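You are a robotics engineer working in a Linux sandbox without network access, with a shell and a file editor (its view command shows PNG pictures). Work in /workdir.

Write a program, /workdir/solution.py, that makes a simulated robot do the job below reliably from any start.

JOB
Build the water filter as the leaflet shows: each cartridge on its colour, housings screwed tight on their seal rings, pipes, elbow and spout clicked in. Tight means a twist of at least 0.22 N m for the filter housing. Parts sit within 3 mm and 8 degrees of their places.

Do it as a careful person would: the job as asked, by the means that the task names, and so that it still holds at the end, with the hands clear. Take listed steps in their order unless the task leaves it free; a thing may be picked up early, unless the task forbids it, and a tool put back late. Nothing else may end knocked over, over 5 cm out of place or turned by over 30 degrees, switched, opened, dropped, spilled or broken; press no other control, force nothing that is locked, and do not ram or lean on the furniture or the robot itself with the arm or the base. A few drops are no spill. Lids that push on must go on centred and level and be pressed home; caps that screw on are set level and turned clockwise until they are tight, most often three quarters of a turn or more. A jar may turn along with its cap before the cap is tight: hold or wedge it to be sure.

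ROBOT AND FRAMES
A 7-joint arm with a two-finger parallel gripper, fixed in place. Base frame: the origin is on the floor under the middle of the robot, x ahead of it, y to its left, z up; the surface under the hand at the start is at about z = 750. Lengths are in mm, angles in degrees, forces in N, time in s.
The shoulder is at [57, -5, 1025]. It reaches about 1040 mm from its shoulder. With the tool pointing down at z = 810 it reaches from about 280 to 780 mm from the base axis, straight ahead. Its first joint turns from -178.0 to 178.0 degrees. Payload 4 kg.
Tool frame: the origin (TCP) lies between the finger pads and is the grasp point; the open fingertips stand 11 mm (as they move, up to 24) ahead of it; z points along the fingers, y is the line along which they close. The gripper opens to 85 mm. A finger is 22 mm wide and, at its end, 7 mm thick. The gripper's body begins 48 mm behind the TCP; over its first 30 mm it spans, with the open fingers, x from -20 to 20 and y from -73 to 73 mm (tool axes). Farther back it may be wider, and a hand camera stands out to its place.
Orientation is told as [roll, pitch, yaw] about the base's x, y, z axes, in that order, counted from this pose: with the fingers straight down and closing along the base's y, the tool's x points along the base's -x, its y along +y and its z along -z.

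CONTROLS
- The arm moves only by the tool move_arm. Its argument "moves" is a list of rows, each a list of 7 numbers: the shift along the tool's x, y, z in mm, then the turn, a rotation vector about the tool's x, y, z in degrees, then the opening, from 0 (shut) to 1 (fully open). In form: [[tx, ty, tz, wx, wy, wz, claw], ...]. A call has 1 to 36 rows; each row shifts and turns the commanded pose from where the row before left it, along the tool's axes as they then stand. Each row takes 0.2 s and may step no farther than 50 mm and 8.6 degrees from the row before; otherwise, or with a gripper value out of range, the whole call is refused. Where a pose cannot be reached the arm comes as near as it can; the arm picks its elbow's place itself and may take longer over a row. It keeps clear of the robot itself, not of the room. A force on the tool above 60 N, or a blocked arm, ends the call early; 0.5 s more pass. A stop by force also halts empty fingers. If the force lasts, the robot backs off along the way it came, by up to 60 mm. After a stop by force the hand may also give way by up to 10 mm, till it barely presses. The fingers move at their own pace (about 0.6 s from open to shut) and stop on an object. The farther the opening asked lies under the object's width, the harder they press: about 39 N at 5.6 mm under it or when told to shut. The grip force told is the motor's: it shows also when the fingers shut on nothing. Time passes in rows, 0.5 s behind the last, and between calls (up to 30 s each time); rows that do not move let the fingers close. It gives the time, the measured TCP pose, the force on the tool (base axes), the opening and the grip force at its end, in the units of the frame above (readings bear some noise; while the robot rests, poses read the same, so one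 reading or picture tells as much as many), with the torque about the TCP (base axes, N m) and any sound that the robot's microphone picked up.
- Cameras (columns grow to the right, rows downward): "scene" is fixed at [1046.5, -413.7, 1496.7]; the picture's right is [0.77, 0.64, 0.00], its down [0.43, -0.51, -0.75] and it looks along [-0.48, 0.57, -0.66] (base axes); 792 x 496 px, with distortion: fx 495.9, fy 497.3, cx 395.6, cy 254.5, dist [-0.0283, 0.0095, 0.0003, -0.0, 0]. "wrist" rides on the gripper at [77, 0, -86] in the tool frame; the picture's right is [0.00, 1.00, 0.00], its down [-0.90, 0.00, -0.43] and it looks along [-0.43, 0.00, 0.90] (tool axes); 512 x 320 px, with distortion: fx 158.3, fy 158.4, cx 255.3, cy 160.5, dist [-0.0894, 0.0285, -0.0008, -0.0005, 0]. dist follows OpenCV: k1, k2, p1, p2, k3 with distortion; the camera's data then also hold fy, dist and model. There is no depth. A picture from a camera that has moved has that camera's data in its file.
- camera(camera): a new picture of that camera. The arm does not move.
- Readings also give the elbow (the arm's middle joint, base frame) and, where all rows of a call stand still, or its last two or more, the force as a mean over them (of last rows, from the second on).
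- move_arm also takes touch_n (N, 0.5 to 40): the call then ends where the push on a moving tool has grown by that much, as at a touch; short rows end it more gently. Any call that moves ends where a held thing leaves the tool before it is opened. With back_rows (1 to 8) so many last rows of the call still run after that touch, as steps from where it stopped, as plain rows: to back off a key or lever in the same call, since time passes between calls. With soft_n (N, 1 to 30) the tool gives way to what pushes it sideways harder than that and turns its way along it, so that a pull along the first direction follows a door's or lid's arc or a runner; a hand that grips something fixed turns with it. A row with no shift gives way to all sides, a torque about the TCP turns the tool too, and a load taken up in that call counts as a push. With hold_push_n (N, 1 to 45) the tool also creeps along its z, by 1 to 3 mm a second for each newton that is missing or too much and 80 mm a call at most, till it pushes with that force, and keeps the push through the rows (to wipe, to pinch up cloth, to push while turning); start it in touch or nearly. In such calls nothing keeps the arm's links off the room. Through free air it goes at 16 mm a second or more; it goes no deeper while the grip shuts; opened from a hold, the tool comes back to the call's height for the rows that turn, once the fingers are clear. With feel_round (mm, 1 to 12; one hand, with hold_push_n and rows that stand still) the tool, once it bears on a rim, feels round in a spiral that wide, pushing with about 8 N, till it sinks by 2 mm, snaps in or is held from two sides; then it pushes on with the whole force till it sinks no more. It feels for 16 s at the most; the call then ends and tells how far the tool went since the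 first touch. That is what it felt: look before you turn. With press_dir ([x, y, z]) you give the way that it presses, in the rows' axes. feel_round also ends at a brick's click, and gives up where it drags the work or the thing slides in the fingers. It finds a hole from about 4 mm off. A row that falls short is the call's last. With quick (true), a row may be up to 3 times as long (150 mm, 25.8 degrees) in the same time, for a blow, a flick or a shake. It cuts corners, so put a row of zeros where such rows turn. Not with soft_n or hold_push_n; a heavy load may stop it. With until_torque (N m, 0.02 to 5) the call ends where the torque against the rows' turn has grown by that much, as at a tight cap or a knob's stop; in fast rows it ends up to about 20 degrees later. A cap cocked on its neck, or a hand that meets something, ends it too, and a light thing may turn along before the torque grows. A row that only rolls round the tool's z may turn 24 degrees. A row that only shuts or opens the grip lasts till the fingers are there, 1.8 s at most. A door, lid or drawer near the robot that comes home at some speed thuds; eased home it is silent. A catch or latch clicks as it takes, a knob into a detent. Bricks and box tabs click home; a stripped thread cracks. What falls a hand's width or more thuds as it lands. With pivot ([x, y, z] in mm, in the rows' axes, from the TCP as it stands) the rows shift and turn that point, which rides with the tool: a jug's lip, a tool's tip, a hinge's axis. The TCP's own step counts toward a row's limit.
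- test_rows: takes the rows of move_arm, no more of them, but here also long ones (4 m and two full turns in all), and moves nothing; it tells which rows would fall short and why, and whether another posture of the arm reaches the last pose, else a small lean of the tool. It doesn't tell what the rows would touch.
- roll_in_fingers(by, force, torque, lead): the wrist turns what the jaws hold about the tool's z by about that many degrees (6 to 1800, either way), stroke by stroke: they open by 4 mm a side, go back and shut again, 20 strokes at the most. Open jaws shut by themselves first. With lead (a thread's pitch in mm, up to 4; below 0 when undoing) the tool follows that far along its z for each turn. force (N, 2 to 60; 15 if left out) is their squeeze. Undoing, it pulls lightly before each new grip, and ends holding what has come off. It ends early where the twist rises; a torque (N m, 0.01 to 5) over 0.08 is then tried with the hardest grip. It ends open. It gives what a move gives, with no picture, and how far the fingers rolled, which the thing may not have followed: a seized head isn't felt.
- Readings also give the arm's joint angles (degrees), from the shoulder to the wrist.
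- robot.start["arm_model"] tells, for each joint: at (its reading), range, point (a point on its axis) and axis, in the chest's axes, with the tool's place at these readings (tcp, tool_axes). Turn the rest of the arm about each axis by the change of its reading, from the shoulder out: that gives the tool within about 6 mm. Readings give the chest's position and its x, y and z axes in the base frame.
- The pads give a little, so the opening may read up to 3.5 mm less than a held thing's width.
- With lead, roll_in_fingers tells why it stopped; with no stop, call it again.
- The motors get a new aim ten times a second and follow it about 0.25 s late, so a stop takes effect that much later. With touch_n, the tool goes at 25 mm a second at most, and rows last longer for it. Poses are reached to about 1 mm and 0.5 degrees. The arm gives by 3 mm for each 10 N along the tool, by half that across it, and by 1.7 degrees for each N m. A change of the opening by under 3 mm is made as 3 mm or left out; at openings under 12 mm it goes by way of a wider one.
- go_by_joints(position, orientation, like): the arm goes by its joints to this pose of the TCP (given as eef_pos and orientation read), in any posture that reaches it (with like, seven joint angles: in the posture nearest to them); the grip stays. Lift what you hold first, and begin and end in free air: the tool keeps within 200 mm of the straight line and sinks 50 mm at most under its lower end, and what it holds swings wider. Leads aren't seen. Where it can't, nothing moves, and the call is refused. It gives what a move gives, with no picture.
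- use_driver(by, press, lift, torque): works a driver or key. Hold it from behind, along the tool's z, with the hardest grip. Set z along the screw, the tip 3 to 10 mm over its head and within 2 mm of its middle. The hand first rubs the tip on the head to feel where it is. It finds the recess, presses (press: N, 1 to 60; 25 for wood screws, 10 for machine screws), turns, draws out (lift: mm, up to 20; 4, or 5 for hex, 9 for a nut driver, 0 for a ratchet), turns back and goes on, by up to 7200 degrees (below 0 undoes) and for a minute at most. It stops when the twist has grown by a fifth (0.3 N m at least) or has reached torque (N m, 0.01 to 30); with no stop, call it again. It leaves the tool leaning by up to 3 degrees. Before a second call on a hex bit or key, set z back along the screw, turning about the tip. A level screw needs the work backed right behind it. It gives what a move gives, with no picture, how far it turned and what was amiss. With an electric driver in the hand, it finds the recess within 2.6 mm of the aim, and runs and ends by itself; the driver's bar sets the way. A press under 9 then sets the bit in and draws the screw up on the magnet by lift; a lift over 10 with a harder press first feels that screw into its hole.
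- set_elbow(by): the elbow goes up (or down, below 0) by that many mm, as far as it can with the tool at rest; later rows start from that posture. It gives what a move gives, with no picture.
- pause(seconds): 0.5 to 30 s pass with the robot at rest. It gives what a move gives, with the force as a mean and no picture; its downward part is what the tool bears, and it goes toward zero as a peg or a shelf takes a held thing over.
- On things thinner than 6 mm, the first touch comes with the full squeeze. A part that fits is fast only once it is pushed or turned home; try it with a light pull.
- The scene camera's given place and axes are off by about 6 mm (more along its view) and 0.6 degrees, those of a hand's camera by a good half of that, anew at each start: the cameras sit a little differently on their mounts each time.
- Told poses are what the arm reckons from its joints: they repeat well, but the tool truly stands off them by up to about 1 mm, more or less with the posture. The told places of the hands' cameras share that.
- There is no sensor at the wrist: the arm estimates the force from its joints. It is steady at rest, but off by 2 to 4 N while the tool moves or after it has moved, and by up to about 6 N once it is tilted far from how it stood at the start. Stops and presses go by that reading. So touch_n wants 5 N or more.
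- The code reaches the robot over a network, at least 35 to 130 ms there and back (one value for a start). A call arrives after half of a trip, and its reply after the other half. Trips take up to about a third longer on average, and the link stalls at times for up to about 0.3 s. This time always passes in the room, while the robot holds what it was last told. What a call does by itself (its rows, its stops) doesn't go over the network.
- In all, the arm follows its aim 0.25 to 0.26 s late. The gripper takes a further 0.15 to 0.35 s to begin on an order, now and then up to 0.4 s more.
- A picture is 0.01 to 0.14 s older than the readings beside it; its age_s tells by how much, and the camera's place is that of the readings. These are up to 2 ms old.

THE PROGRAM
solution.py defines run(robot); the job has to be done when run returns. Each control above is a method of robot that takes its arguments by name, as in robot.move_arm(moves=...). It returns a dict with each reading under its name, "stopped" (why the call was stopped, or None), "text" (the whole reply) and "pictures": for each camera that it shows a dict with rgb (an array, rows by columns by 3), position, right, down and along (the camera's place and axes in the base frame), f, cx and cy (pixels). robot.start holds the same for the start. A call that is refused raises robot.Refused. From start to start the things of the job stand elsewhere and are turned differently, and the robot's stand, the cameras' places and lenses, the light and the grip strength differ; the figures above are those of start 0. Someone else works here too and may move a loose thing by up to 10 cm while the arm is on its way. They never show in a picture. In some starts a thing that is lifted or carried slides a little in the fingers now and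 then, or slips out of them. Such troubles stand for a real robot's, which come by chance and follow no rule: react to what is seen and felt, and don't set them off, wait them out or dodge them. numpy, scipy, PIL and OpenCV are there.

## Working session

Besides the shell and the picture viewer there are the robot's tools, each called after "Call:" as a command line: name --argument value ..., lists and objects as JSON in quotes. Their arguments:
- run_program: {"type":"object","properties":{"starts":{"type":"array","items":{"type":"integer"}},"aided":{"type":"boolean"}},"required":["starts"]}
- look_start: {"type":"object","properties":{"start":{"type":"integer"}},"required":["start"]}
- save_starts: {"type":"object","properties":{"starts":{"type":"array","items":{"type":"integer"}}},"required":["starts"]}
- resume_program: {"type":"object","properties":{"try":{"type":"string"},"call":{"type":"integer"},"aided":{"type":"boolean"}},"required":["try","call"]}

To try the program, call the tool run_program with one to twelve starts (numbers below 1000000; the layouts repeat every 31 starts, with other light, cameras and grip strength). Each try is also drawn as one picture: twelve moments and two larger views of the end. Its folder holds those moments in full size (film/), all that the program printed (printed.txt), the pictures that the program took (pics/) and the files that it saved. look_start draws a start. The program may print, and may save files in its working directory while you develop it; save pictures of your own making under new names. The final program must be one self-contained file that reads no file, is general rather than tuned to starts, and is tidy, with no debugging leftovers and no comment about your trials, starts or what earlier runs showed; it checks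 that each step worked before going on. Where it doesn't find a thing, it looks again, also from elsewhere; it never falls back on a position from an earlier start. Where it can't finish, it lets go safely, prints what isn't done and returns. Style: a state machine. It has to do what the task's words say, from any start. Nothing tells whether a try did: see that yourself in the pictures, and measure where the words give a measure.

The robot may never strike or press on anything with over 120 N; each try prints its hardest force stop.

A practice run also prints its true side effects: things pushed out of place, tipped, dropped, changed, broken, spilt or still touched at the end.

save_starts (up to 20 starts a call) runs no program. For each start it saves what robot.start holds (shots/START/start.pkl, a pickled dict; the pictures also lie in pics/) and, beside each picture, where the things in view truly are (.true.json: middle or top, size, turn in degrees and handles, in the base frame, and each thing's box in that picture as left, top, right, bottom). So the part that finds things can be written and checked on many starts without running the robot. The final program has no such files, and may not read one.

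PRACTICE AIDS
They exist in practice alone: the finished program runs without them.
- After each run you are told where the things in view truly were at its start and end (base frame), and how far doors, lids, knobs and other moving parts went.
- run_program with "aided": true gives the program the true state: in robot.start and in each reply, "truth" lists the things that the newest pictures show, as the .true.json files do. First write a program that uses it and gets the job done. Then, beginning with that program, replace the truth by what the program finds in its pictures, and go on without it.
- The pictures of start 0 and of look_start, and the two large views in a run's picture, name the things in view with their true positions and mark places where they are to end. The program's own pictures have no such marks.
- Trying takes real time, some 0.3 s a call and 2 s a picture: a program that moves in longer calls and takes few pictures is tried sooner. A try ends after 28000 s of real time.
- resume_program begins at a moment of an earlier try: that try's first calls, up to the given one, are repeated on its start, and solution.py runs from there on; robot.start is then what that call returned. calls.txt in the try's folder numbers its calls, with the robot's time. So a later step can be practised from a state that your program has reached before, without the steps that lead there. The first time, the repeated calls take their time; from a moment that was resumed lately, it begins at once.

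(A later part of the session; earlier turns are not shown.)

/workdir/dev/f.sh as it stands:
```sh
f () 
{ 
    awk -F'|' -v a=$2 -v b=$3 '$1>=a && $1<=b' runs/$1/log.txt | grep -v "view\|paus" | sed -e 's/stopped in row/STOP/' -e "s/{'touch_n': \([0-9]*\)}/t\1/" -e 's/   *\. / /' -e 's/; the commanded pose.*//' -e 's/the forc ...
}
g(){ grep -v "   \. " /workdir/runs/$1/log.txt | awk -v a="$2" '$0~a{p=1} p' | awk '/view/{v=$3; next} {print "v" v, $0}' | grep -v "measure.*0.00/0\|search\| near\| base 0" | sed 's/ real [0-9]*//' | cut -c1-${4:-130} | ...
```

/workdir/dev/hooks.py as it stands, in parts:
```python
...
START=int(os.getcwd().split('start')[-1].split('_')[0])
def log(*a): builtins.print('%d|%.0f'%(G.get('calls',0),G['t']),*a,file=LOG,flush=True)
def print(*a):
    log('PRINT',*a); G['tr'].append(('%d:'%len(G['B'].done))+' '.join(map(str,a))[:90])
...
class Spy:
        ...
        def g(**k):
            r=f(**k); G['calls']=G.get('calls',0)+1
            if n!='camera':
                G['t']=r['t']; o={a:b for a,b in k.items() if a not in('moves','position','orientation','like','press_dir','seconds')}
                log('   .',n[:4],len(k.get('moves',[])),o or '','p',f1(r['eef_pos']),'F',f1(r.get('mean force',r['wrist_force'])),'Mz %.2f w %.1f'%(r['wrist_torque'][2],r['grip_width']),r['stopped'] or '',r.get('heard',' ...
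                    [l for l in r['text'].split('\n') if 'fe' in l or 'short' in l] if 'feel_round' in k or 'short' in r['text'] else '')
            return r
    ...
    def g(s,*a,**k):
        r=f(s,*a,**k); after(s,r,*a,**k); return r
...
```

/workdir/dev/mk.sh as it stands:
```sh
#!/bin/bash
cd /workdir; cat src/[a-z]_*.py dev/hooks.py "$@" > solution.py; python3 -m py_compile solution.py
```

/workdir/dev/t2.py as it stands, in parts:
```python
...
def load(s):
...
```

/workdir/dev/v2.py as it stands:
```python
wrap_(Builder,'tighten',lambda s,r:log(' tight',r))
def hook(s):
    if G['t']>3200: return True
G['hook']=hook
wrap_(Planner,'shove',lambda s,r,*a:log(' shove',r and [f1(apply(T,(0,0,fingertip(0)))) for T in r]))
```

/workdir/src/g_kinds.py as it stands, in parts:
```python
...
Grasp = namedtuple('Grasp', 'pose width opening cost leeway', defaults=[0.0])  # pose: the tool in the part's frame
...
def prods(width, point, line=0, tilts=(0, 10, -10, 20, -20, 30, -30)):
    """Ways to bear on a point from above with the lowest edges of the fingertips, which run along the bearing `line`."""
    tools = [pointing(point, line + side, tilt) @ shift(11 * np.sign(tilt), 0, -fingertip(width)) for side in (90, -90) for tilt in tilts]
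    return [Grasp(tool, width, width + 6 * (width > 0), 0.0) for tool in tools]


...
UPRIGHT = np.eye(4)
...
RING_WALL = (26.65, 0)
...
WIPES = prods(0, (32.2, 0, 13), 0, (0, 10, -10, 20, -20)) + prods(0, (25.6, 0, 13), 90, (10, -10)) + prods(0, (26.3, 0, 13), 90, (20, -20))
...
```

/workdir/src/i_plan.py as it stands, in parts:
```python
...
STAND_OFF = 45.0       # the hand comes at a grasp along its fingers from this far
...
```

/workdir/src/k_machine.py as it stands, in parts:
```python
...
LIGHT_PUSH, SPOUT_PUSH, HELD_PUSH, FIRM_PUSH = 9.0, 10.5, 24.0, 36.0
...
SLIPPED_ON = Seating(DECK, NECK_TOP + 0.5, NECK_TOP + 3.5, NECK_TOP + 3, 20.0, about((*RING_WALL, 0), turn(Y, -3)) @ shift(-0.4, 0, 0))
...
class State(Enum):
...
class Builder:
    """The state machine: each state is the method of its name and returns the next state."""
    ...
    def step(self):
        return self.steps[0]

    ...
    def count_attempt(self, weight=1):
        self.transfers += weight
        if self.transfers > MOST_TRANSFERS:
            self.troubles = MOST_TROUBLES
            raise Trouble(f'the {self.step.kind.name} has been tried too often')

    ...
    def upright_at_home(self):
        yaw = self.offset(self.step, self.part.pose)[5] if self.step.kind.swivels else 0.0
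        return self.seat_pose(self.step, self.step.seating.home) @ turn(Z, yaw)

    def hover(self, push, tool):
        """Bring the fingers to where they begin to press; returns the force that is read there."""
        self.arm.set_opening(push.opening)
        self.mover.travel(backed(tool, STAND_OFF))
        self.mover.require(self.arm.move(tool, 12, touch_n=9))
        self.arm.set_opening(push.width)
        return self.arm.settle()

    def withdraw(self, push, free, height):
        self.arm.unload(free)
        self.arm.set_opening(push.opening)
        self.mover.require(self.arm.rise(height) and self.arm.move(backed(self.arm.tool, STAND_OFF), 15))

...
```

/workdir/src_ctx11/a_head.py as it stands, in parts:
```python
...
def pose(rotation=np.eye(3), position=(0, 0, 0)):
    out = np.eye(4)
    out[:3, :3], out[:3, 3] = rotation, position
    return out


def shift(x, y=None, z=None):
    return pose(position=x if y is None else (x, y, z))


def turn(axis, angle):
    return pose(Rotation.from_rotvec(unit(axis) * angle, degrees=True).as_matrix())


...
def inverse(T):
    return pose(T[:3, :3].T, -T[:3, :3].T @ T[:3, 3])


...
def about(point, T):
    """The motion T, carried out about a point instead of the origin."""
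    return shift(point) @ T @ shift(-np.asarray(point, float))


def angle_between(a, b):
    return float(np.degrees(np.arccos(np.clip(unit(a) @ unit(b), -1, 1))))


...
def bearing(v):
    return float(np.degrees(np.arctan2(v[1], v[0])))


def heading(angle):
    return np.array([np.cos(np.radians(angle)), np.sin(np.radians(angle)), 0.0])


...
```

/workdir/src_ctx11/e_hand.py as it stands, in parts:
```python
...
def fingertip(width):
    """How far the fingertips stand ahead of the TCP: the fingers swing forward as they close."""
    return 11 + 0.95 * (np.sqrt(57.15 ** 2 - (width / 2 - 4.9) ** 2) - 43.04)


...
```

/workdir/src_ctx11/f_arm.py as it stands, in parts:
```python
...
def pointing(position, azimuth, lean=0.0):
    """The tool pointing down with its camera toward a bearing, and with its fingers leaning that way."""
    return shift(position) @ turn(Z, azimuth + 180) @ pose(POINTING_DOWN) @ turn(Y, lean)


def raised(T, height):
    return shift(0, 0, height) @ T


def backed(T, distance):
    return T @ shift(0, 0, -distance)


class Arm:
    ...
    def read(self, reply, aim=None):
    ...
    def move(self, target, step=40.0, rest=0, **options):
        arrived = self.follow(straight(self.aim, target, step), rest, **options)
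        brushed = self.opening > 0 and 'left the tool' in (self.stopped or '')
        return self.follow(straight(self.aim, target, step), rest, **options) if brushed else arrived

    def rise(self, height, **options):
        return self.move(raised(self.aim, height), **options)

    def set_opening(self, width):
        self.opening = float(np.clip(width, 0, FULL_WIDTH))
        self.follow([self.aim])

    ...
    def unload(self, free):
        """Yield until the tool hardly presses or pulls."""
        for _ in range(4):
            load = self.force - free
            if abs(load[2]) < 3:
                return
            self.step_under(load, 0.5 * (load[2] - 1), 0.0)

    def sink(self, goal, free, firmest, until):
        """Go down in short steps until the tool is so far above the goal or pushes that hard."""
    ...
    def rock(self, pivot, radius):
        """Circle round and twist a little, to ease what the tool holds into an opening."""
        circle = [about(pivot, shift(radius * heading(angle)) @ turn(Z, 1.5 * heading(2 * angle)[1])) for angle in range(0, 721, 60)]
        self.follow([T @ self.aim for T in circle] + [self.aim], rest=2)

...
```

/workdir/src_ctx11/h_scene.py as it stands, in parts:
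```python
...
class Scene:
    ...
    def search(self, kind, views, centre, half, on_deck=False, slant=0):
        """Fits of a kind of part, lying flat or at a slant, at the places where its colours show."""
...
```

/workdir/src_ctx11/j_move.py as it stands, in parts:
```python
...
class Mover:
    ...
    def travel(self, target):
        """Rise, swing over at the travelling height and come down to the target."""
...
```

Call:
run_program --starts '[15541,15564,15581,15622]'

```text
start 15541: the program ran to its end; ended at 1574 s after 1257 calls; force stops 0; side effects: none; picture: runs/028_start15541/film.png
truly, at the start (base frame, mm): filter base middle [568.0, 228.0, 781.0], turned -45.0 degrees; seal ring middle [396.0, 191.0, 766.0], turned -45.0 degrees; sediment cartridge middle [346.0, 286.0, 805.0], turned 59.0 degrees; seal ring middle [463.0, 124.0, 766.0], turned -45.0 degrees; carbon cartridge middle [251.0, 390.0, 805.0], turned -156.0 degrees; seal ring middle [530.0, 57.0, 766.0], turned -45.0 degrees; mineral cartridge middle [187.0, 334.0, 805.0], turned -92.0 degrees; filter housing middle [742.0, 117.0, 818.0], turned -143.0 degrees; filter housing middle [732.0, -18.0, 818.0], turned 57.0 degrees; filter housing middle [576.0, -16.0, 818.0], turned 62.0 degrees; link pipe middle [399.0, 433.0, 773.0], turned -82.0 degrees; link pipe middle [385.0, 525.0, 773.0], turned -51.0 degrees; inlet elbow middle [303.0, 238.0, 763.0], turned 74.0 degrees; filter spout middle [849.0, 104.0, 765.0], turned -152.0 degrees; filter kit tray middle [525.0, 186.0, 770.0], turned -45.0 degrees; filter leaflet middle [701.0, 426.0, 883.0], turned -47.0 degrees
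truly, at the end (base frame, mm): filter base middle [562.0, 229.0, 781.0], turned -44.0 degrees; seal ring middle [516.0, 290.0, 806.0], turned -71.0 degrees; sediment cartridge middle [346.0, 286.0, 805.0], turned 59.0 degrees; seal ring middle [463.0, 124.0, 766.0], turned -45.0 degrees; carbon cartridge middle [251.0, 390.0, 805.0], turned -156.0 degrees; seal ring middle [530.0, 57.0, 766.0], turned -45.0 degrees; mineral cartridge middle [187.0, 334.0, 805.0], turned -92.0 degrees; filter housing middle [743.0, 117.0, 818.0], turned -143.0 degrees; filter housing middle [732.0, -18.0, 818.0], turned 57.0 degrees; filter housing middle [576.0, -16.0, 818.0], turned 62.0 degrees; link pipe middle [399.0, 433.0, 773.0], turned -82.0 degrees; link pipe middle [385.0, 525.0, 773.0], turned -51.0 degrees; inlet elbow middle [303.0, 238.0, 763.0], turned 74.0 degrees; filter spout middle [849.0, 105.0, 765.0], turned -152.0 degrees; filter kit tray middle [525.0, 186.0, 770.0], turned -45.0 degrees; filter leaflet middle [701.0, 426.0, 883.0], turned -47.0 degrees
done 0 t=1574 real=1448 0:CHECK: the seal ring is not in its seat | 0:CHECK: the seal ring is not in its seat | 0:CHECK: the seal ring is not in its seat | 0:CHECK: the seal ring is not in its seat

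start 15564: the program ran to its end; ended at 1516 s after 1220 calls; force stops 0; side effects: none; picture: runs/028_start15564/film.png
truly, at the start (base frame, mm): filter base middle [513.0, 273.0, 781.0], turned -45.0 degrees; seal ring middle [341.0, 237.0, 766.0], turned -45.0 degrees; sediment cartridge middle [258.0, 282.0, 805.0], turned -65.0 degrees; seal ring middle [407.0, 169.0, 766.0], turned -45.0 degrees; carbon cartridge middle [323.0, 409.0, 805.0], turned 129.0 degrees; seal ring middle [474.0, 102.0, 766.0], turned -45.0 degrees; mineral cartridge middle [194.0, 353.0, 805.0], turned 13.0 degrees; filter housing middle [660.0, 130.0, 818.0], turned -46.0 degrees; filter housing middle [670.0, -38.0, 818.0], turned -153.0 degrees; filter housing middle [609.0, 79.0, 818.0], turned -40.0 degrees; link pipe middle [427.0, 484.0, 773.0], turned -50.0 degrees; link pipe middle [306.0, 477.0, 773.0], turned 35.0 degrees; inlet elbow middle [271.0, 515.0, 763.0], turned -160.0 degrees; filter spout middle [741.0, 132.0, 769.0], turned 12.0 degrees; filter kit tray middle [470.0, 231.0, 770.0], turned -45.0 degrees
truly, at the end (base frame, mm): filter base middle [513.0, 273.0, 781.0], turned -45.0 degrees; seal ring middle [341.0, 237.0, 766.0], turned -45.0 degrees; sediment cartridge middle [258.0, 282.0, 805.0], turned -65.0 degrees; seal ring middle [529.0, 289.0, 793.0], turned -68.0 degrees; carbon cartridge middle [323.0, 409.0, 805.0], turned 129.0 degrees; seal ring middle [499.0, 146.0, 784.0], turned -102.0 degrees; mineral cartridge middle [194.0, 353.0, 805.0], turned 13.0 degrees; filter housing middle [660.0, 130.0, 818.0], turned -46.0 degrees; filter housing middle [670.0, -38.0, 818.0], turned -153.0 degrees; filter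 housing middle [609.0, 79.0, 818.0], turned -40.0 degrees; link pipe middle [427.0, 484.0, 773.0], turned -50.0 degrees; link pipe middle [306.0, 477.0, 773.0], turned 35.0 degrees; inlet elbow middle [271.0, 515.0, 763.0], turned -160.0 degrees; filter spout middle [741.0, 132.0, 769.0], turned 11.0 degrees; filter kit tray middle [470.0, 231.0, 770.0], turned -45.0 degrees; filter leaflet middle [730.0, 430.0, 883.0], turned -37.0 degrees
done 0 t=1515 real=1324 0:CARRY: the seal ring slipped out of the fingers

start 15581: the program ran to its end; ended at 1506 s after 1236 calls; force stops 0; side effects: none; picture: runs/028_start15581/film.png
truly, at the start (base frame, mm): filter base middle [532.0, 264.0, 781.0], turned -45.0 degrees; seal ring middle [361.0, 226.0, 766.0], turned -45.0 degrees; sediment cartridge middle [269.0, 257.0, 805.0], turned -6.0 degrees; seal ring middle [428.0, 159.0, 766.0], turned -45.0 degrees; carbon cartridge middle [302.0, 395.0, 805.0], turned 44.0 degrees; seal ring middle [495.0, 92.0, 766.0], turned -45.0 degrees; mineral cartridge middle [296.0, 482.0, 805.0], turned 48.0 degrees; filter housing middle [680.0, 126.0, 818.0], turned 123.0 degrees; filter housing middle [568.0, -29.0, 818.0], turned 116.0 degrees; filter housing middle [655.0, -64.0, 818.0], turned -113.0 degrees; link pipe middle [449.0, 462.0, 773.0], turned -27.0 degrees; link pipe middle [163.0, 426.0, 771.0], turned 7.0 degrees; inlet elbow middle [200.0, 522.0, 758.0], turned 10.0 degrees; filter spout middle [853.0, 111.0, 763.0], turned -155.0 degrees; filter kit tray middle [490.0, 221.0, 770.0], turned -45.0 degrees; filter leaflet middle [642.0, 486.0, 883.0], turned -50.0 degrees
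truly, at the end (base frame, mm): filter base middle [533.0, 264.0, 781.0], turned -45.0 degrees; seal ring middle [140.0, 519.0, 752.0], turned -88.0 degrees; sediment cartridge middle [269.0, 257.0, 805.0], turned -6.0 degrees; seal ring middle [428.0, 159.0, 766.0], turned -45.0 degrees; carbon cartridge middle [302.0, 395.0, 805.0], turned 44.0 degrees; seal ring middle [548.0, 280.0, 793.0], turned -40.0 degrees; mineral cartridge middle [296.0, 482.0, 805.0], turned 48.0 degrees; filter housing middle [680.0, 126.0, 818.0], turned 123.0 degrees; filter housing middle [568.0, -29.0, 818.0], turned 116.0 degrees; filter housing middle [655.0, -64.0, 818.0], turned -113.0 degrees; link pipe middle [449.0, 462.0, 773.0], turned -27.0 degrees; link pipe middle [161.0, 492.0, 760.0], turned 9.0 degrees; inlet elbow middle [200.0, 522.0, 758.0], turned 10.0 degrees; filter spout middle [853.0, 111.0, 763.0], turned -155.0 degrees; filter kit tray middle [490.0, 221.0, 770.0], turned -45.0 degrees; filter leaflet middle [642.0, 486.0, 883.0], turned -50.0 degrees
done 0 t=1506 real=1321 0:CHECK: the seal ring is not in its seat | 0:PICK: the fingers closed to 0 mm, not on the seal ring

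start 15622: the program ran to its end; ended at 1520 s after 1235 calls; force stops 0; side effects: none; picture: runs/028_start15622/film.png
truly, at the start (base frame, mm): filter base middle [532.0, 264.0, 781.0], turned -45.0 degrees; seal ring middle [361.0, 226.0, 766.0], turned -45.0 degrees; sediment cartridge middle [327.0, 308.0, 805.0], turned 125.0 degrees; seal ring middle [428.0, 159.0, 766.0], turned -45.0 degrees; carbon cartridge middle [320.0, 397.0, 805.0], turned 132.0 degrees; seal ring middle [495.0, 92.0, 766.0], turned -45.0 degrees; mineral cartridge middle [208.0, 406.0, 805.0], turned 61.0 degrees; filter housing middle [687.0, 126.0, 818.0], turned -139.0 degrees; filter housing middle [584.0, 38.0, 818.0], turned 34.0 degrees; filter housing middle [675.0, -67.0, 818.0], turned 81.0 degrees; link pipe middle [407.0, 412.0, 773.0], turned 81.0 degrees; link pipe middle [392.0, 279.0, 773.0], turned 130.0 degrees; inlet elbow middle [120.0, 340.0, 758.0], turned -109.0 degrees; filter spout middle [600.0, -96.0, 766.0], turned -53.0 degrees; filter kit tray middle [490.0, 221.0, 770.0], turned -45.0 degrees
truly, at the end (base frame, mm): filter base middle [532.0, 261.0, 781.0], turned -46.0 degrees; seal ring middle [361.0, 226.0, 766.0], turned -45.0 degrees; sediment cartridge middle [327.0, 308.0, 805.0], turned 125.0 degrees; seal ring middle [428.0, 159.0, 766.0], turned -45.0 degrees; carbon cartridge middle [320.0, 397.0, 805.0], turned 132.0 degrees; seal ring middle [606.0, 215.0, 793.0], turned -41.0 degrees; mineral cartridge middle [208.0, 406.0, 805.0], turned 61.0 degrees; filter housing middle [687.0, 126.0, 818.0], turned -139.0 degrees; filter housing middle [584.0, 38.0, 818.0], turned 34.0 degrees; filter housing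 middle [675.0, -67.0, 818.0], turned 81.0 degrees; link pipe middle [407.0, 411.0, 773.0], turned 81.0 degrees; link pipe middle [393.0, 279.0, 773.0], turned 130.0 degrees; inlet elbow middle [120.0, 340.0, 758.0], turned -109.0 degrees; filter spout middle [600.0, -96.0, 766.0], turned -53.0 degrees; filter kit tray middle [490.0, 221.0, 770.0], turned -45.0 degrees; filter leaflet middle [733.0, 426.0, 883.0], turned -46.0 degrees
done 0 t=1520 real=1282
```

```bash
cd /workdir; cat > dev/t25.py <<'E'
import re,sys,glob,numpy as np,collections
R=collections.defaultdict(list)
for f in sorted(sum((glob.glob(f'/workdir/runs/{a}_*/log.txt') for a in sys.argv[1:]),[])):
    var=None; last=None
    for l in open(f):
        m=re.search(r'VARIANT (\S+)',l)
        if m: var=m[1]
        m=re.search(r'atseat \S+ \[(.*)\]',l)
        if m:
            v=np.array(m[1].split(),float); t=np.hypot(v[3],v[4])
            if var:
                d=(v[3:5]@last[3:5])/max(t,1e-3)/np.hypot(*last[3:5])
                R[var].append('ok' if v[2]<4.5 and t<10 else 'OFF' if np.hypot(*v[:2])>4 else '%s(%d>%d/%d)'%('same' if d>.5 else 'flip' if d<-.5 else 'side',np.hypot(*last[3:5]),t,v[2]))
            var=None; last=v
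for k,v in R.items(): print(k,'%d/%d'%(v.count('ok'),len(v)),' '.join(x for x in v if x!='ok'))
E
python3 dev/t25.py 028; . dev/f.sh; grep -n "PRINT" runs/028_start15581/log.txt runs/028_start15541/log.txt runs/028_start15564/log.txt | cut -c1-150
```

```text
old 23/36 OFF flip(14>16/9) flip(13>13/10) side(13>12/10) side(12>14/8) flip(22>11/7) flip(22>22/11) OFF side(20>12/9) side(15>15/10) same(19>13/6) side(14>12/10) side(17>13/10)
gentle 13/17 same(23>13/14) side(21>14/10) same(21>22/11) flip(16>10/9)
runs/028_start15581/log.txt:504:402|514 PRINT CHECK: the seal ring is not in its seat
runs/028_start15581/log.txt:619:492|630 PRINT PICK: the fingers closed to 0 mm, not on the seal ring
runs/028_start15541/log.txt:165:128|191 PRINT CHECK: the seal ring is not in its seat
runs/028_start15541/log.txt:788:631|811 PRINT CHECK: the seal ring is not in its seat
runs/028_start15541/log.txt:995:794|1015 PRINT CHECK: the seal ring is not in its seat
runs/028_start15541/log.txt:1524:1219|1532 PRINT CHECK: the seal ring is not in its seat
runs/028_start15564/log.txt:95:71|126 PRINT CARRY: the seal ring slipped out of the fingers
```

```bash
cd /workdir; . dev/f.sh; g 028_start15581 "402.514 PRINT" 42 125
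```

```text
v 402|514 PRINT CHECK: the seal ring is not in its seat
v 402|514 RECOVER 0 seal ring
v 403|516 SURVEY 0 seal ring
v70 434|545 NEXT_STEP 0 seal ring
v70 434|545 LOCATE 0 seal ring
v72 441|555  measure seal ring 0.93/227 moved [-0.2 -0.3 0.5] at [563.6 285.7 806.0] up [-0.0, 0.43, 0.9]
v72 441|555 PLAN 0 seal ring
v72 441|555  plan seal ring park cost 10.4 w6 gc2.8 lean 24>13 r 615>483
v72 441|555 PICK 0 seal ring
v73 447|568  measure seal ring 0.81/355 moved [0.4 0.3 0.0] at [564.0 286.0 806.1] up [-0.02, 0.44, 0.9]
v73 452|575 CARRY 0 seal ring
v75 457|579  inhand 0.20/95 loose 0.82 again 0.26 0.82 SLID [8.6 0.6 -3.4 5.2 0.1 -5.5]
v75 460|591 SET_DOWN 0 seal ring
v76 462|592  inhand 0.84/126    [0.3 0.0 0.3 0.5 1.7 -1.3]
v76 473|605 LOCATE 0 seal ring
v78 481|612  measure seal ring 1.00/195 moved [2.4 5.5 0.0] at [46.9 489.7 751.8] up [-0.0, 0.0, 1.0]
v78 481|612 PLAN 0 seal ring
v78 481|612  plan seal ring seat yaw -14 cost 3.0 w6 gc0.5 lean 0>0 r 494>618
v78 481|612 PICK 0 seal ring
v79 487|624  measure seal ring 1.00/316 moved [0.1 -0.3 0.1] at [47.0 489.4 751.9] up [-0.0, -0.0, 1.0]
v79 492|630 PRINT PICK: the fingers closed to 0 mm, not on the seal ring
v79 492|630 RECOVER 0 seal ring
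v79 493|631 SURVEY 0 seal ring
v89 525|664  measure seal ring 0.00/164 moved [0.0 0.0 -0.1] at [47.0 489.4 751.8] up [0.0, -0.0, 1.0]
v91 531|673  atseat 0.00/96 [0.0 0.0 0.0 0.0 0.0 0.0]
v91 531|673 NEXT_STEP 0 seal ring
v91 531|673 LOCATE 0 seal ring
v93 538|681  measure seal ring 1.00/198 moved [-0.4 -0.5 0.0] at [495.8 91.1 766.3] up [-0.0, 0.0, 1.0]
v93 538|681 PLAN 0 seal ring
v93 538|681  plan seal ring seat yaw 165 cost 1.8 w6 gc0.0 lean 0>0 r 491>615
v93 538|681 PICK 0 seal ring
v94 544|692  measure seal ring 1.00/320 moved [0.0 -0.2 0.1] at [495.8 90.9 766.3] up [0.0, 0.0, 1.0]
v94 549|699 CARRY 0 seal ring
v95 551|700  inhand 0.97/88    [-0.4 -0.1 0.1 -1.1 -0.2 2.6]
v95 554|708 SEAT 0 seal ring
v96 556|709  inhand 0.97/89    [0.0 -0.0 -0.1 0.3 0.7 -0.0]
v97 559|711  inhand 0.98/88    [-0.0 0.0 0.1 0.2 0.4 0.2]
v97 569|723 CHECK 0 seal ring
v99 575|727  atseat 0.96/193 [0.3 1.0 11.9 -22.8 4.3 0.0]
v99 575|727 VARIANT gentle lean 10
v99 589|746 CHECK 0 seal ring
v101 595|750  atseat 0.92/112 [-0.5 0.1 1.0 -2.5 -2.3 0.0]
```

```bash
cd /workdir; cat > dev/xr.py <<'E'
# repeated ring trials: unseat the ring by its outside; even starts drop it off-centre on the neck, odd ones put it back on its rails
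_fk2=Builder.find_kit
def fk2(s):
    r=_fk2(s); s.steps=[s.steps[(START//31)%3]]; return r
Builder.find_kit=fk2
G['hook']=lambda s:G['t']>TEND
TEND=1500
def rehang(s):
    arm,mover=s.arm,s.mover; s.transfers=s.troubles=0
    if G['t']>TEND: return State.END
    home=s.upright_at_home(); s.part.pose=home
    push,goal=s.planner.push(s.part,home,[g._replace(opening=66) for g in prods(55,(0,0,5.5))]); goal=raised(goal,-4.2)
    arm.set_opening(66); mover.travel(backed(goal,STAND_OFF)); arm.move(goal,10,touch_n=9); arm.set_opening(53); arm.rise(21,step=6)
    if START%2:
        G.setdefault('rail',s.origin.pose); T=shift(G['rail'][:3,3]+2*Z)@pointing((0,0,0),bearing(G['rail'][:3,3]))@shift(0,0,-fingertip(54))
        s.mover.carried=s.part; mover.travel(raised(T,1.3)); s.mover.carried=None; s.part.pose=G['rail']
    else: arm.move(shift(RNG.uniform(1.6,2.4)*heading(RNG.uniform(0,360)))@raised(goal,18.5),rest=1)
    arm.set_opening(66); arm.move(backed(arm.tool,STAND_OFF),15)
    log('NEXT_STEP 0 seal'); return State.LOCATE if START%2 else State.CHECK
Builder.step_done=rehang
def wipe(self):
    arm, home = self.arm, self.upright_at_home(); self.count_attempt(1)
    side = bearing(-self.part.pose[:3, 2]); twins=[turn(Z, side + more - bearing(home[:3, 0])) for more in (0, 12, -12)]
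    if angle_between(self.part.pose[:3,2],Z)<15 and not G.get('flat'):
        G['flat']=True; pushes=[g._replace(opening=64) for g in prods(49.5,(0,0,5))]
        try: push, goal = self.planner.push(self.part, home, pushes, twins); log('VARIANT flat-along')
        except Trouble: push, goal = self.planner.push(self.part, home, pushes); log('VARIANT flat-any')
        free = self.hover(push, raised(goal, 22)); self.arm.move(goal, 3, rest=1, touch_n=10); self.withdraw(push, free, 20)
        return State.CHECK
    G['flat']=False
    k=G['k']=(G.get('k',START)+1)%len(VARIANTS); name,pushes,way=VARIANTS[k]
    try: push, goal = self.planner.push(self.part, home, pushes, twins)
    except Trouble: name,pushes,way=VARIANTS[0]; push, goal = self.planner.push(self.part, home, pushes, twins)
    log('VARIANT',name,'lean %d'%angle_between(goal[:3,2],-Z))
    above, on_rim, outside = (shift(height * Z - inward * heading(side)) @ goal for inward, height in way)
    free = self.hover(push, above)
    arm.move(on_rim, 3, rest=1, touch_n=9)
    arm.move(outside, 1, rest=1)
    arm.sink(goal, free, LIGHT_PUSH, -1)
    self.withdraw(push, free, 15)
    return State.CHECK
Builder.wipe=Builder.flatten=wipe
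def edge(r,lean):
    return [Grasp(shift(r,0,13)@turn(Y,-lean)@shift(7,0,0)@pointing((0,0,0),a)@shift(0,0,-fingertip(0)),0,0,0.,3.) for a in (90,-90)]
VARIANTS=[('gentle',WIPES,((2.8,12),(2.8,7.6),(0.4,6.6))),
          ('parallel',edge(25.2,18),((4,12),(4,6),(0.4,4.5))),
          ('par-gentle',edge(25.2,12),((3,12),(3,7),(0.4,6)))]
RELEASES=[('rock3',3,1.5),('rock6',6,1.5),('dip6',6,0)]
_pl=Builder.plan
def pl(s):
    G['rel']=RELEASES[G.setdefault('nrel',[START//2])[0]%len(RELEASES)]; G['nrel'][0]+=1
    s.steps[0]=s.step._replace(seating=SLIPPED_ON); return _pl(s)
Builder.plan=pl
def gt(self):
    place = self.transfer.place
    return place.pose @ (about((*RING_WALL, 0), turn(Y, -G['rel'][1])) @ shift(-0.4, 0, 0) if place.seat else UPRIGHT) @ inverse(self.mover.load.pose)
Builder.goal_tool=gt
_li=Builder.lower_in
def li(s,goal,free):
    r=_li(s,goal,free); log('VARIANT',G['rel'][0])
    if r and G['rel'][2]:
        s.arm.unload(free); s.arm.rock((s.arm.tool@s.mover.load.pose)[:3,3],G['rel'][2])
    return r
Builder.lower_in=li
E
dev/mk.sh dev/v2.py dev/vf.py dev/xr.py; python3 - <<'E'
import re
p='/workdir/dev/t25.py'; s=open(p).read()
s=s.replace("var=None; last=None","var=None; last=np.ones(6)")
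open(p,'w').write(s)
E
```

```text
(no output)
```

Call:
run_program --starts '[15572,15626,15674,15656,15603,15637,15653,15683,15705,15739]'

```text
start 15572: the program ran to its end; ended at 1620 s after 1271 calls; force stops 0; side effects: none; picture: runs/029_start15572/film.png
truly, at the start (base frame, mm): filter base middle [568.0, 228.0, 781.0], turned -45.0 degrees; seal ring middle [396.0, 191.0, 766.0], turned -45.0 degrees; sediment cartridge middle [346.0, 286.0, 805.0], turned 59.0 degrees; seal ring middle [463.0, 124.0, 766.0], turned -45.0 degrees; carbon cartridge middle [251.0, 390.0, 805.0], turned -156.0 degrees; seal ring middle [530.0, 57.0, 766.0], turned -45.0 degrees; mineral cartridge middle [187.0, 334.0, 805.0], turned -92.0 degrees; filter housing middle [742.0, 117.0, 818.0], turned -143.0 degrees; filter housing middle [732.0, -18.0, 818.0], turned 57.0 degrees; filter housing middle [576.0, -16.0, 818.0], turned 62.0 degrees; link pipe middle [399.0, 433.0, 773.0], turned -82.0 degrees; link pipe middle [385.0, 525.0, 773.0], turned -51.0 degrees; inlet elbow middle [303.0, 238.0, 763.0], turned 74.0 degrees; filter spout middle [849.0, 104.0, 765.0], turned -152.0 degrees; filter kit tray middle [525.0, 186.0, 770.0], turned -45.0 degrees
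truly, at the end (base frame, mm): filter base middle [569.0, 229.0, 781.0], turned -45.0 degrees; seal ring middle [584.0, 245.0, 793.0], turned -56.0 degrees; sediment cartridge middle [346.0, 286.0, 805.0], turned 59.0 degrees; seal ring middle [463.0, 124.0, 766.0], turned -45.0 degrees; carbon cartridge middle [251.0, 389.0, 805.0], turned -156.0 degrees; seal ring middle [530.0, 56.0, 766.0], turned -45.0 degrees; mineral cartridge middle [187.0, 334.0, 805.0], turned -92.0 degrees; filter housing middle [743.0, 117.0, 818.0], turned -143.0 degrees; filter housing middle [732.0, -18.0, 818.0], turned 57.0 degrees; filter housing middle [576.0, -16.0, 818.0], turned 62.0 degrees; link pipe middle [399.0, 433.0, 773.0], turned -82.0 degrees; link pipe middle [385.0, 525.0, 773.0], turned -51.0 degrees; inlet elbow middle [303.0, 237.0, 763.0], turned 74.0 degrees; filter spout middle [849.0, 104.0, 765.0], turned -152.0 degrees; filter kit tray middle [525.0, 186.0, 770.0], turned -45.0 degrees; filter leaflet middle [701.0, 426.0, 883.0], turned -47.0 degrees
done 0 t=1619 real=1545

start 15626: the program ran to its end; ended at 1510 s after 1171 calls; force stops 0; side effects: none; picture: runs/029_start15626/film.png
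truly, at the start (base frame, mm): filter base middle [513.0, 273.0, 781.0], turned -45.0 degrees; seal ring middle [341.0, 237.0, 766.0], turned -45.0 degrees; sediment cartridge middle [258.0, 282.0, 805.0], turned -65.0 degrees; seal ring middle [407.0, 169.0, 766.0], turned -45.0 degrees; carbon cartridge middle [323.0, 409.0, 805.0], turned 129.0 degrees; seal ring middle [474.0, 102.0, 766.0], turned -45.0 degrees; mineral cartridge middle [194.0, 353.0, 805.0], turned 13.0 degrees; filter housing middle [660.0, 130.0, 818.0], turned -46.0 degrees; filter housing middle [670.0, -38.0, 818.0], turned -153.0 degrees; filter housing middle [609.0, 79.0, 818.0], turned -40.0 degrees; link pipe middle [427.0, 484.0, 773.0], turned -50.0 degrees; link pipe middle [306.0, 477.0, 773.0], turned 35.0 degrees; inlet elbow middle [271.0, 515.0, 763.0], turned -160.0 degrees; filter spout middle [741.0, 132.0, 769.0], turned 12.0 degrees; filter kit tray middle [470.0, 231.0, 770.0], turned -45.0 degrees
truly, at the end (base frame, mm): filter base middle [509.0, 272.0, 781.0], turned -44.0 degrees; seal ring middle [341.0, 237.0, 766.0], turned -45.0 degrees; sediment cartridge middle [258.0, 282.0, 805.0], turned -65.0 degrees; seal ring middle [407.0, 169.0, 766.0], turned -45.0 degrees; carbon cartridge middle [323.0, 409.0, 805.0], turned 129.0 degrees; seal ring middle [462.0, 347.0, 793.0], turned -156.0 degrees; mineral cartridge middle [194.0, 353.0, 805.0], turned 13.0 degrees; filter housing middle [660.0, 130.0, 818.0], turned -46.0 degrees; filter housing middle [670.0, -38.0, 818.0], turned -153.0 degrees; filter housing middle [609.0, 79.0, 818.0], turned -40.0 degrees; link pipe middle [427.0, 484.0, 773.0], turned -50.0 degrees; link pipe middle [306.0,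 477.0, 773.0], turned 35.0 degrees; inlet elbow middle [271.0, 515.0, 763.0], turned -160.0 degrees; filter spout middle [741.0, 131.0, 769.0], turned 11.0 degrees; filter kit tray middle [470.0, 231.0, 770.0], turned -45.0 degrees; filter leaflet middle [730.0, 430.0, 883.0], turned -37.0 degrees
done 0 t=1510 real=1461 0:CHECK: the seal ring is not in its seat | 0:CHECK: the seal ring is not in its seat

start 15674: the program ran to its end; ended at 1517 s after 1208 calls; force stops 0; side effects: none; picture: runs/029_start15674/film.png
truly, at the start (base frame, mm): filter base middle [532.0, 264.0, 781.0], turned -45.0 degrees; seal ring middle [361.0, 226.0, 766.0], turned -45.0 degrees; sediment cartridge middle [269.0, 257.0, 805.0], turned -6.0 degrees; seal ring middle [428.0, 159.0, 766.0], turned -45.0 degrees; carbon cartridge middle [302.0, 395.0, 805.0], turned 44.0 degrees; seal ring middle [495.0, 92.0, 766.0], turned -45.0 degrees; mineral cartridge middle [296.0, 482.0, 805.0], turned 48.0 degrees; filter housing middle [680.0, 126.0, 818.0], turned 123.0 degrees; filter housing middle [568.0, -29.0, 818.0], turned 116.0 degrees; filter housing middle [655.0, -64.0, 818.0], turned -113.0 degrees; link pipe middle [449.0, 462.0, 773.0], turned -27.0 degrees; link pipe middle [163.0, 426.0, 771.0], turned 7.0 degrees; inlet elbow middle [200.0, 522.0, 758.0], turned 10.0 degrees; filter spout middle [853.0, 111.0, 763.0], turned -155.0 degrees; filter kit tray middle [490.0, 221.0, 770.0], turned -45.0 degrees; filter leaflet middle [642.0, 486.0, 883.0], turned -50.0 degrees
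truly, at the end (base frame, mm): filter base middle [532.0, 264.0, 781.0], turned -45.0 degrees; seal ring middle [361.0, 226.0, 766.0], turned -45.0 degrees; sediment cartridge middle [269.0, 257.0, 805.0], turned -6.0 degrees; seal ring middle [428.0, 159.0, 766.0], turned -45.0 degrees; carbon cartridge middle [302.0, 395.0, 805.0], turned 44.0 degrees; seal ring middle [547.0, 280.0, 793.0], turned -67.0 degrees; mineral cartridge middle [296.0, 482.0, 805.0], turned 48.0 degrees; filter housing middle [680.0, 126.0, 818.0], turned 123.0 degrees; filter housing middle [568.0, -29.0, 818.0], turned 116.0 degrees; filter housing middle [655.0, -64.0, 818.0], turned -113.0 degrees; link pipe middle [449.0, 462.0, 773.0], turned -27.0 degrees; link pipe middle [164.0, 466.0, 768.0], turned 4.0 degrees; inlet elbow middle [200.0, 522.0, 758.0], turned 10.0 degrees; filter spout middle [853.0, 111.0, 763.0], turned -156.0 degrees; filter kit tray middle [490.0, 221.0, 770.0], turned -45.0 degrees; filter leaflet middle [642.0, 486.0, 883.0], turned -50.0 degrees
done 0 t=1516 real=1454

start 15656: the program ran to its end; ended at 1509 s after 1169 calls; force stops 0; side effects: none; picture: runs/029_start15656/film.png
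truly, at the start (base frame, mm): filter base middle [658.0, 359.0, 781.0], turned 133.0 degrees; seal ring middle [423.0, 366.0, 766.0], turned -47.0 degrees; sediment cartridge middle [443.0, 665.0, 805.0], turned 174.0 degrees; seal ring middle [488.0, 297.0, 766.0], turned -47.0 degrees; carbon cartridge middle [360.0, 470.0, 805.0], turned 25.0 degrees; seal ring middle [553.0, 228.0, 766.0], turned -47.0 degrees; mineral cartridge middle [239.0, 522.0, 805.0], turned 74.0 degrees; filter housing middle [902.0, 332.0, 813.0], turned -168.0 degrees; filter housing middle [781.0, 154.0, 818.0], turned -27.0 degrees; filter housing middle [667.0, 122.0, 818.0], turned 179.0 degrees; link pipe middle [502.0, 521.0, 773.0], turned -40.0 degrees; link pipe middle [330.0, 663.0, 771.0], turned 3.0 degrees; inlet elbow middle [350.0, 400.0, 763.0], turned 125.0 degrees; filter spout middle [855.0, 238.0, 763.0], turned 5.0 degrees
truly, at the end (base frame, mm): filter base middle [654.0, 356.0, 781.0], turned 132.0 degrees; seal ring middle [423.0, 366.0, 766.0], turned -47.0 degrees; sediment cartridge middle [443.0, 665.0, 805.0], turned 174.0 degrees; seal ring middle [638.0, 341.0, 793.0], turned -70.0 degrees; carbon cartridge middle [360.0, 470.0, 805.0], turned 25.0 degrees; seal ring middle [553.0, 228.0, 766.0], turned -47.0 degrees; mineral cartridge middle [239.0, 522.0, 805.0], turned 74.0 degrees; filter housing middle [902.0, 332.0, 813.0], turned -168.0 degrees; filter housing middle [781.0, 155.0, 818.0], turned -27.0 degrees; filter housing middle [667.0, 122.0, 818.0], turned 179.0 degrees; link pipe middle [502.0, 521.0, 773.0], turned -40.0 degrees; link pipe middle [331.0, 663.0, 771.0], turned 3.0 degrees; inlet elbow middle [350.0, 400.0, 763.0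], turned 125.0 degrees; filter spout middle [855.0, 238.0, 763.0], turned 9.0 degrees; filter kit tray middle [552.0, 357.0, 770.0], turned -47.0 degrees; filter leaflet middle [772.0, 608.0, 883.0], turned -38.0 degrees
done 0 t=1508 real=1444

start 15603: the program ran to its end; ended at 958 s after 727 calls; force stops 0; side effects: none; picture: runs/029_start15603/film.png
truly, at the start (base frame, mm): filter base middle [568.0, 228.0, 781.0], turned -45.0 degrees; seal ring middle [396.0, 191.0, 766.0], turned -45.0 degrees; sediment cartridge middle [346.0, 286.0, 805.0], turned 59.0 degrees; seal ring middle [463.0, 124.0, 766.0], turned -45.0 degrees; carbon cartridge middle [251.0, 390.0, 805.0], turned -156.0 degrees; seal ring middle [530.0, 57.0, 766.0], turned -45.0 degrees; mineral cartridge middle [187.0, 334.0, 805.0], turned -92.0 degrees; filter housing middle [742.0, 117.0, 818.0], turned -143.0 degrees; filter housing middle [732.0, -18.0, 818.0], turned 57.0 degrees; filter housing middle [576.0, -16.0, 818.0], turned 62.0 degrees; link pipe middle [399.0, 433.0, 773.0], turned -82.0 degrees; link pipe middle [385.0, 525.0, 773.0], turned -51.0 degrees; inlet elbow middle [303.0, 238.0, 763.0], turned 74.0 degrees; filter spout middle [849.0, 104.0, 765.0], turned -152.0 degrees; filter kit tray middle [525.0, 186.0, 770.0], turned -45.0 degrees
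truly, at the end (base frame, mm): filter base middle [568.0, 228.0, 781.0], turned -45.0 degrees; seal ring middle [643.0, 182.0, 793.0], turned -75.0 degrees; sediment cartridge middle [346.0, 286.0, 805.0], turned 59.0 degrees; seal ring middle [643.0, 182.0, 798.0], turned -79.0 degrees; carbon cartridge middle [251.0, 390.0, 805.0], turned -156.0 degrees; seal ring middle [642.0, 182.0, 803.0], turned -63.0 degrees; mineral cartridge middle [187.0, 334.0, 805.0], turned -92.0 degrees; filter housing middle [743.0, 117.0, 818.0], turned -143.0 degrees; filter housing middle [732.0, -18.0, 818.0], turned 57.0 degrees; filter housing middle [576.0, -16.0, 818.0], turned 62.0 degrees; link pipe middle [399.0, 433.0, 773.0], turned -82.0 degrees; link pipe middle [385.0, 525.0, 773.0], turned -51.0 degrees; inlet elbow middle [303.0, 238.0, 763.0], turned 74.0 degrees; filter spout middle [849.0, 105.0, 765.0], turned -152.0 degrees; filter kit tray middle [525.0, 186.0, 770.0], turned -45.0 degrees; filter leaflet middle [701.0, 426.0, 883.0], turned -47.0 degrees
done 0 t=958 real=1052 0:LOCATE: a seal ring is no longer where it was | 0:LOCATE: a seal ring is no longer where it was | 0:LOCATE: a seal ring is no longer where it was | 0:FLATTEN: the seal ring has been tried too often | 0:Not done: seal ring

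start 15637: the program ran to its end; ended at 1152 s after 848 calls; force stops 0; side effects: none; picture: runs/029_start15637/film.png
truly, at the start (base frame, mm): filter base middle [497.0, 370.0, 781.0], turned -45.0 degrees; seal ring middle [325.0, 332.0, 766.0], turned -45.0 degrees; sediment cartridge middle [217.0, 404.0, 805.0], turned -168.0 degrees; seal ring middle [392.0, 265.0, 766.0], turned -45.0 degrees; carbon cartridge middle [274.0, 571.0, 805.0], turned -39.0 degrees; seal ring middle [460.0, 198.0, 766.0], turned -45.0 degrees; mineral cartridge middle [172.0, 476.0, 805.0], turned -45.0 degrees; filter housing middle [672.0, 187.0, 818.0], turned 115.0 degrees; filter housing middle [593.0, 17.0, 818.0], turned -51.0 degrees; filter housing middle [559.0, 146.0, 818.0], turned 62.0 degrees; link pipe middle [412.0, 654.0, 768.0], turned -5.0 degrees; link pipe middle [286.0, 472.0, 773.0], turned -62.0 degrees; inlet elbow middle [272.0, 655.0, 767.0], turned 21.0 degrees; filter spout middle [538.0, 45.0, 761.0], turned -11.0 degrees; filter kit tray middle [455.0, 327.0, 770.0], turned -45.0 degrees
truly, at the end (base frame, mm): filter base middle [497.0, 370.0, 781.0], turned -45.0 degrees; seal ring middle [452.0, 446.0, 803.0], turned -28.0 degrees; sediment cartridge middle [217.0, 404.0, 805.0], turned -168.0 degrees; seal ring middle [453.0, 445.0, 798.0], turned -40.0 degrees; carbon cartridge middle [274.0, 571.0, 805.0], turned -39.0 degrees; seal ring middle [452.0, 445.0, 793.0], turned -34.0 degrees; mineral cartridge middle [172.0, 476.0, 805.0], turned -45.0 degrees; filter housing middle [672.0, 187.0, 818.0], turned 115.0 degrees; filter housing middle [593.0, 17.0, 818.0], turned -51.0 degrees; filter housing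 middle [559.0, 146.0, 818.0], turned 62.0 degrees; link pipe middle [412.0, 654.0, 768.0], turned -5.0 degrees; link pipe middle [286.0, 472.0, 773.0], turned -62.0 degrees; inlet elbow middle [272.0, 655.0, 765.0], turned 21.0 degrees; filter spout middle [538.0, 45.0, 761.0], turned -11.0 degrees; filter kit tray middle [455.0, 327.0, 770.0], turned -45.0 degrees; filter leaflet middle [713.0, 499.0, 883.0], turned -39.0 degrees
done 0 t=1152 real=1168 0:LOCATE: a seal ring is no longer where it was | 0:CHECK: the seal ring is not in its seat | 0:LOCATE: a seal ring is no longer where it was | 0:FLATTEN: the seal ring has been tried too often | 0:Not done: seal ring

start 15653: the program ran to its end; ended at 835 s after 612 calls; force stops 0; side effects: none; picture: runs/029_start15653/film.png
truly, at the start (base frame, mm): filter base middle [532.0, 264.0, 781.0], turned -45.0 degrees; seal ring middle [361.0, 226.0, 766.0], turned -45.0 degrees; sediment cartridge middle [327.0, 308.0, 805.0], turned 125.0 degrees; seal ring middle [428.0, 159.0, 766.0], turned -45.0 degrees; carbon cartridge middle [320.0, 397.0, 805.0], turned 132.0 degrees; seal ring middle [495.0, 92.0, 766.0], turned -45.0 degrees; mineral cartridge middle [208.0, 406.0, 805.0], turned 61.0 degrees; filter housing middle [687.0, 126.0, 818.0], turned -139.0 degrees; filter housing middle [584.0, 38.0, 818.0], turned 34.0 degrees; filter housing middle [675.0, -67.0, 818.0], turned 81.0 degrees; link pipe middle [407.0, 412.0, 773.0], turned 81.0 degrees; link pipe middle [392.0, 279.0, 773.0], turned 130.0 degrees; inlet elbow middle [120.0, 340.0, 758.0], turned -109.0 degrees; filter spout middle [600.0, -96.0, 766.0], turned -53.0 degrees
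truly, at the end (base frame, mm): filter base middle [532.0, 263.0, 781.0], turned -45.0 degrees; seal ring middle [486.0, 338.0, 793.0], turned -66.0 degrees; sediment cartridge middle [327.0, 308.0, 805.0], turned 125.0 degrees; seal ring middle [492.0, 345.0, 806.0], turned -61.0 degrees; carbon cartridge middle [320.0, 397.0, 805.0], turned 132.0 degrees; seal ring middle [495.0, 92.0, 766.0], turned -45.0 degrees; mineral cartridge middle [208.0, 406.0, 805.0], turned 61.0 degrees; filter housing middle [687.0, 126.0, 818.0], turned -139.0 degrees; filter housing middle [584.0, 38.0, 818.0], turned 34.0 degrees; filter housing middle [675.0, -67.0, 818.0], turned 81.0 degrees; link pipe middle [407.0, 412.0, 773.0], turned 81.0 degrees; link pipe middle [392.0, 279.0, 773.0], turned 130.0 degrees; inlet elbow middle [120.0, 340.0, 758.0], turned -109.0 degrees; filter spout middle [600.0, -96.0, 766.0], turned -53.0 degrees; filter kit tray middle [490.0, 221.0, 770.0], turned -45.0 degrees; filter leaflet middle [733.0, 426.0, 883.0], turned -46.0 degrees
done 0 t=834 real=884 0:LOCATE: a seal ring is no longer where it was | 0:LOCATE: a seal ring is no longer where it was | 0:FLATTEN: the seal ring has been tried too often | 0:Not done: seal ring

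start 15683: the program ran to its end; ended at 1511 s after 1025 calls; force stops 0; side effects: none; picture: runs/029_start15683/film.png
truly, at the start (base frame, mm): filter base middle [568.0, 370.0, 781.0], turned -45.0 degrees; seal ring middle [396.0, 332.0, 766.0], turned -45.0 degrees; sediment cartridge middle [334.0, 380.0, 805.0], turned 146.0 degrees; seal ring middle [463.0, 265.0, 766.0], turned -45.0 degrees; carbon cartridge middle [342.0, 548.0, 805.0], turned 104.0 degrees; seal ring middle [530.0, 198.0, 766.0], turned -45.0 degrees; mineral cartridge middle [206.0, 486.0, 805.0], turned 124.0 degrees; filter housing middle [731.0, 204.0, 818.0], turned -48.0 degrees; filter housing middle [745.0, 76.0, 818.0], turned 163.0 degrees; filter housing middle [586.0, 97.0, 818.0], turned 98.0 degrees; link pipe middle [473.0, 618.0, 771.0], turned -128.0 degrees; link pipe middle [381.0, 696.0, 771.0], turned -118.0 degrees; inlet elbow middle [303.0, 615.0, 768.0], turned 138.0 degrees; filter spout middle [890.0, 209.0, 758.0], turned 125.0 degrees
truly, at the end (base frame, mm): filter base middle [568.0, 370.0, 781.0], turned -45.0 degrees; seal ring middle [396.0, 332.0, 766.0], turned -45.0 degrees; sediment cartridge middle [334.0, 380.0, 805.0], turned 146.0 degrees; seal ring middle [463.0, 265.0, 766.0], turned -45.0 degrees; carbon cartridge middle [341.0, 548.0, 805.0], turned 105.0 degrees; seal ring middle [583.0, 386.0, 803.0], turned -68.0 degrees; mineral cartridge middle [206.0, 486.0, 805.0], turned 125.0 degrees; filter housing middle [731.0, 204.0, 818.0], turned -48.0 degrees; filter housing middle [745.0, 76.0, 818.0], turned 163.0 degrees; filter housing middle [586.0, 97.0, 818.0], turned 98.0 degrees; link pipe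 middle [473.0, 618.0, 771.0], turned -128.0 degrees; link pipe middle [381.0, 696.0, 771.0], turned -118.0 degrees; inlet elbow middle [303.0, 615.0, 768.0], turned 136.0 degrees; filter spout middle [890.0, 209.0, 758.0], turned 125.0 degrees; filter kit tray middle [525.0, 327.0, 770.0], turned -45.0 degrees
done 0 t=1511 real=1418

start 15705: the program ran to its end; ended at 1509 s after 1046 calls; force stops 0; side effects: none; picture: runs/029_start15705/film.png
truly, at the start (base frame, mm): filter base middle [532.0, 264.0, 781.0], turned -45.0 degrees; seal ring middle [361.0, 226.0, 766.0], turned -45.0 degrees; sediment cartridge middle [269.0, 257.0, 805.0], turned -6.0 degrees; seal ring middle [428.0, 159.0, 766.0], turned -45.0 degrees; carbon cartridge middle [302.0, 395.0, 805.0], turned 44.0 degrees; seal ring middle [495.0, 92.0, 766.0], turned -45.0 degrees; mineral cartridge middle [296.0, 482.0, 805.0], turned 48.0 degrees; filter housing middle [680.0, 126.0, 818.0], turned 123.0 degrees; filter housing middle [568.0, -29.0, 818.0], turned 116.0 degrees; filter housing middle [655.0, -64.0, 818.0], turned -113.0 degrees; link pipe middle [449.0, 462.0, 773.0], turned -27.0 degrees; link pipe middle [163.0, 426.0, 771.0], turned 7.0 degrees; inlet elbow middle [200.0, 522.0, 758.0], turned 10.0 degrees; filter spout middle [853.0, 111.0, 763.0], turned -155.0 degrees; filter kit tray middle [490.0, 221.0, 770.0], turned -45.0 degrees; filter leaflet middle [642.0, 486.0, 883.0], turned -50.0 degrees
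truly, at the end (base frame, mm): filter base middle [532.0, 263.0, 781.0], turned -45.0 degrees; seal ring middle [361.0, 226.0, 766.0], turned -45.0 degrees; sediment cartridge middle [269.0, 257.0, 805.0], turned -6.0 degrees; seal ring middle [428.0, 159.0, 766.0], turned -45.0 degrees; carbon cartridge middle [302.0, 395.0, 805.0], turned 44.0 degrees; seal ring middle [608.0, 218.0, 793.0], turned -22.0 degrees; mineral cartridge middle [296.0, 482.0, 805.0], turned 48.0 degrees; filter housing middle [680.0, 126.0, 818.0], turned 123.0 degrees; filter housing middle [568.0, -29.0, 818.0], turned 116.0 degrees; filter housing middle [656.0, -64.0, 818.0], turned -113.0 degrees; link pipe middle [449.0, 462.0, 773.0], turned -27.0 degrees; link pipe middle [160.0, 447.0, 763.0], turned 10.0 degrees; inlet elbow middle [200.0, 522.0, 758.0], turned 10.0 degrees; filter spout middle [853.0, 111.0, 763.0], turned -155.0 degrees; filter kit tray middle [490.0, 221.0, 770.0], turned -45.0 degrees; filter leaflet middle [642.0, 486.0, 883.0], turned -50.0 degrees
done 0 t=1508 real=1401 0:LOCATE: a seal ring is no longer where it was | 0:LOCATE: a seal ring is no longer where it was

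start 15739: the program ran to its end; ended at 1245 s after 977 calls; force stops 0; side effects: none; picture: runs/029_start15739/film.png
truly, at the start (base frame, mm): filter base middle [639.0, 370.0, 781.0], turned -45.0 degrees; seal ring middle [467.0, 332.0, 766.0], turned -45.0 degrees; sediment cartridge middle [438.0, 581.0, 805.0], turned -86.0 degrees; seal ring middle [534.0, 265.0, 766.0], turned -45.0 degrees; carbon cartridge middle [407.0, 512.0, 805.0], turned -176.0 degrees; seal ring middle [601.0, 198.0, 766.0], turned -45.0 degrees; mineral cartridge middle [267.0, 480.0, 805.0], turned 169.0 degrees; filter housing middle [839.0, 202.0, 818.0], turned -163.0 degrees; filter housing middle [700.0, 51.0, 818.0], turned -9.0 degrees; filter housing middle [747.0, 151.0, 818.0], turned -118.0 degrees; link pipe middle [547.0, 551.0, 773.0], turned 70.0 degrees; link pipe middle [456.0, 463.0, 773.0], turned 89.0 degrees; inlet elbow middle [296.0, 376.0, 758.0], turned -57.0 degrees; filter spout middle [924.0, 241.0, 767.0], turned -141.0 degrees
truly, at the end (base frame, mm): filter base middle [635.0, 368.0, 781.0], turned -44.0 degrees; seal ring middle [467.0, 332.0, 766.0], turned -45.0 degrees; sediment cartridge middle [438.0, 581.0, 805.0], turned -86.0 degrees; seal ring middle [590.0, 443.0, 798.0], turned -137.0 degrees; carbon cartridge middle [407.0, 512.0, 805.0], turned -176.0 degrees; seal ring middle [589.0, 442.0, 793.0], turned -89.0 degrees; mineral cartridge middle [267.0, 480.0, 805.0], turned 169.0 degrees; filter housing middle [839.0, 202.0, 818.0], turned -163.0 degrees; filter housing middle [700.0, 51.0, 818.0], turned -9.0 degrees; filter housing middle [747.0, 151.0, 818.0], turned -118.0 degrees; link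 pipe middle [547.0, 551.0, 773.0], turned 70.0 degrees; link pipe middle [456.0, 463.0, 773.0], turned 89.0 degrees; inlet elbow middle [296.0, 376.0, 758.0], turned -57.0 degrees; filter spout middle [924.0, 240.0, 762.0], turned -144.0 degrees; filter kit tray middle [596.0, 327.0, 770.0], turned -45.0 degrees; filter leaflet middle [769.0, 572.0, 883.0], turned -47.0 degrees
done 0 t=1244 real=1249 0:LOCATE: a seal ring is no longer where it was | 0:LOCATE: a seal ring is no longer where it was | 0:LOCATE: a seal ring is no longer where it was | 0:FLATTEN: the seal ring has been tried too often | 0:Not done: seal ring
```

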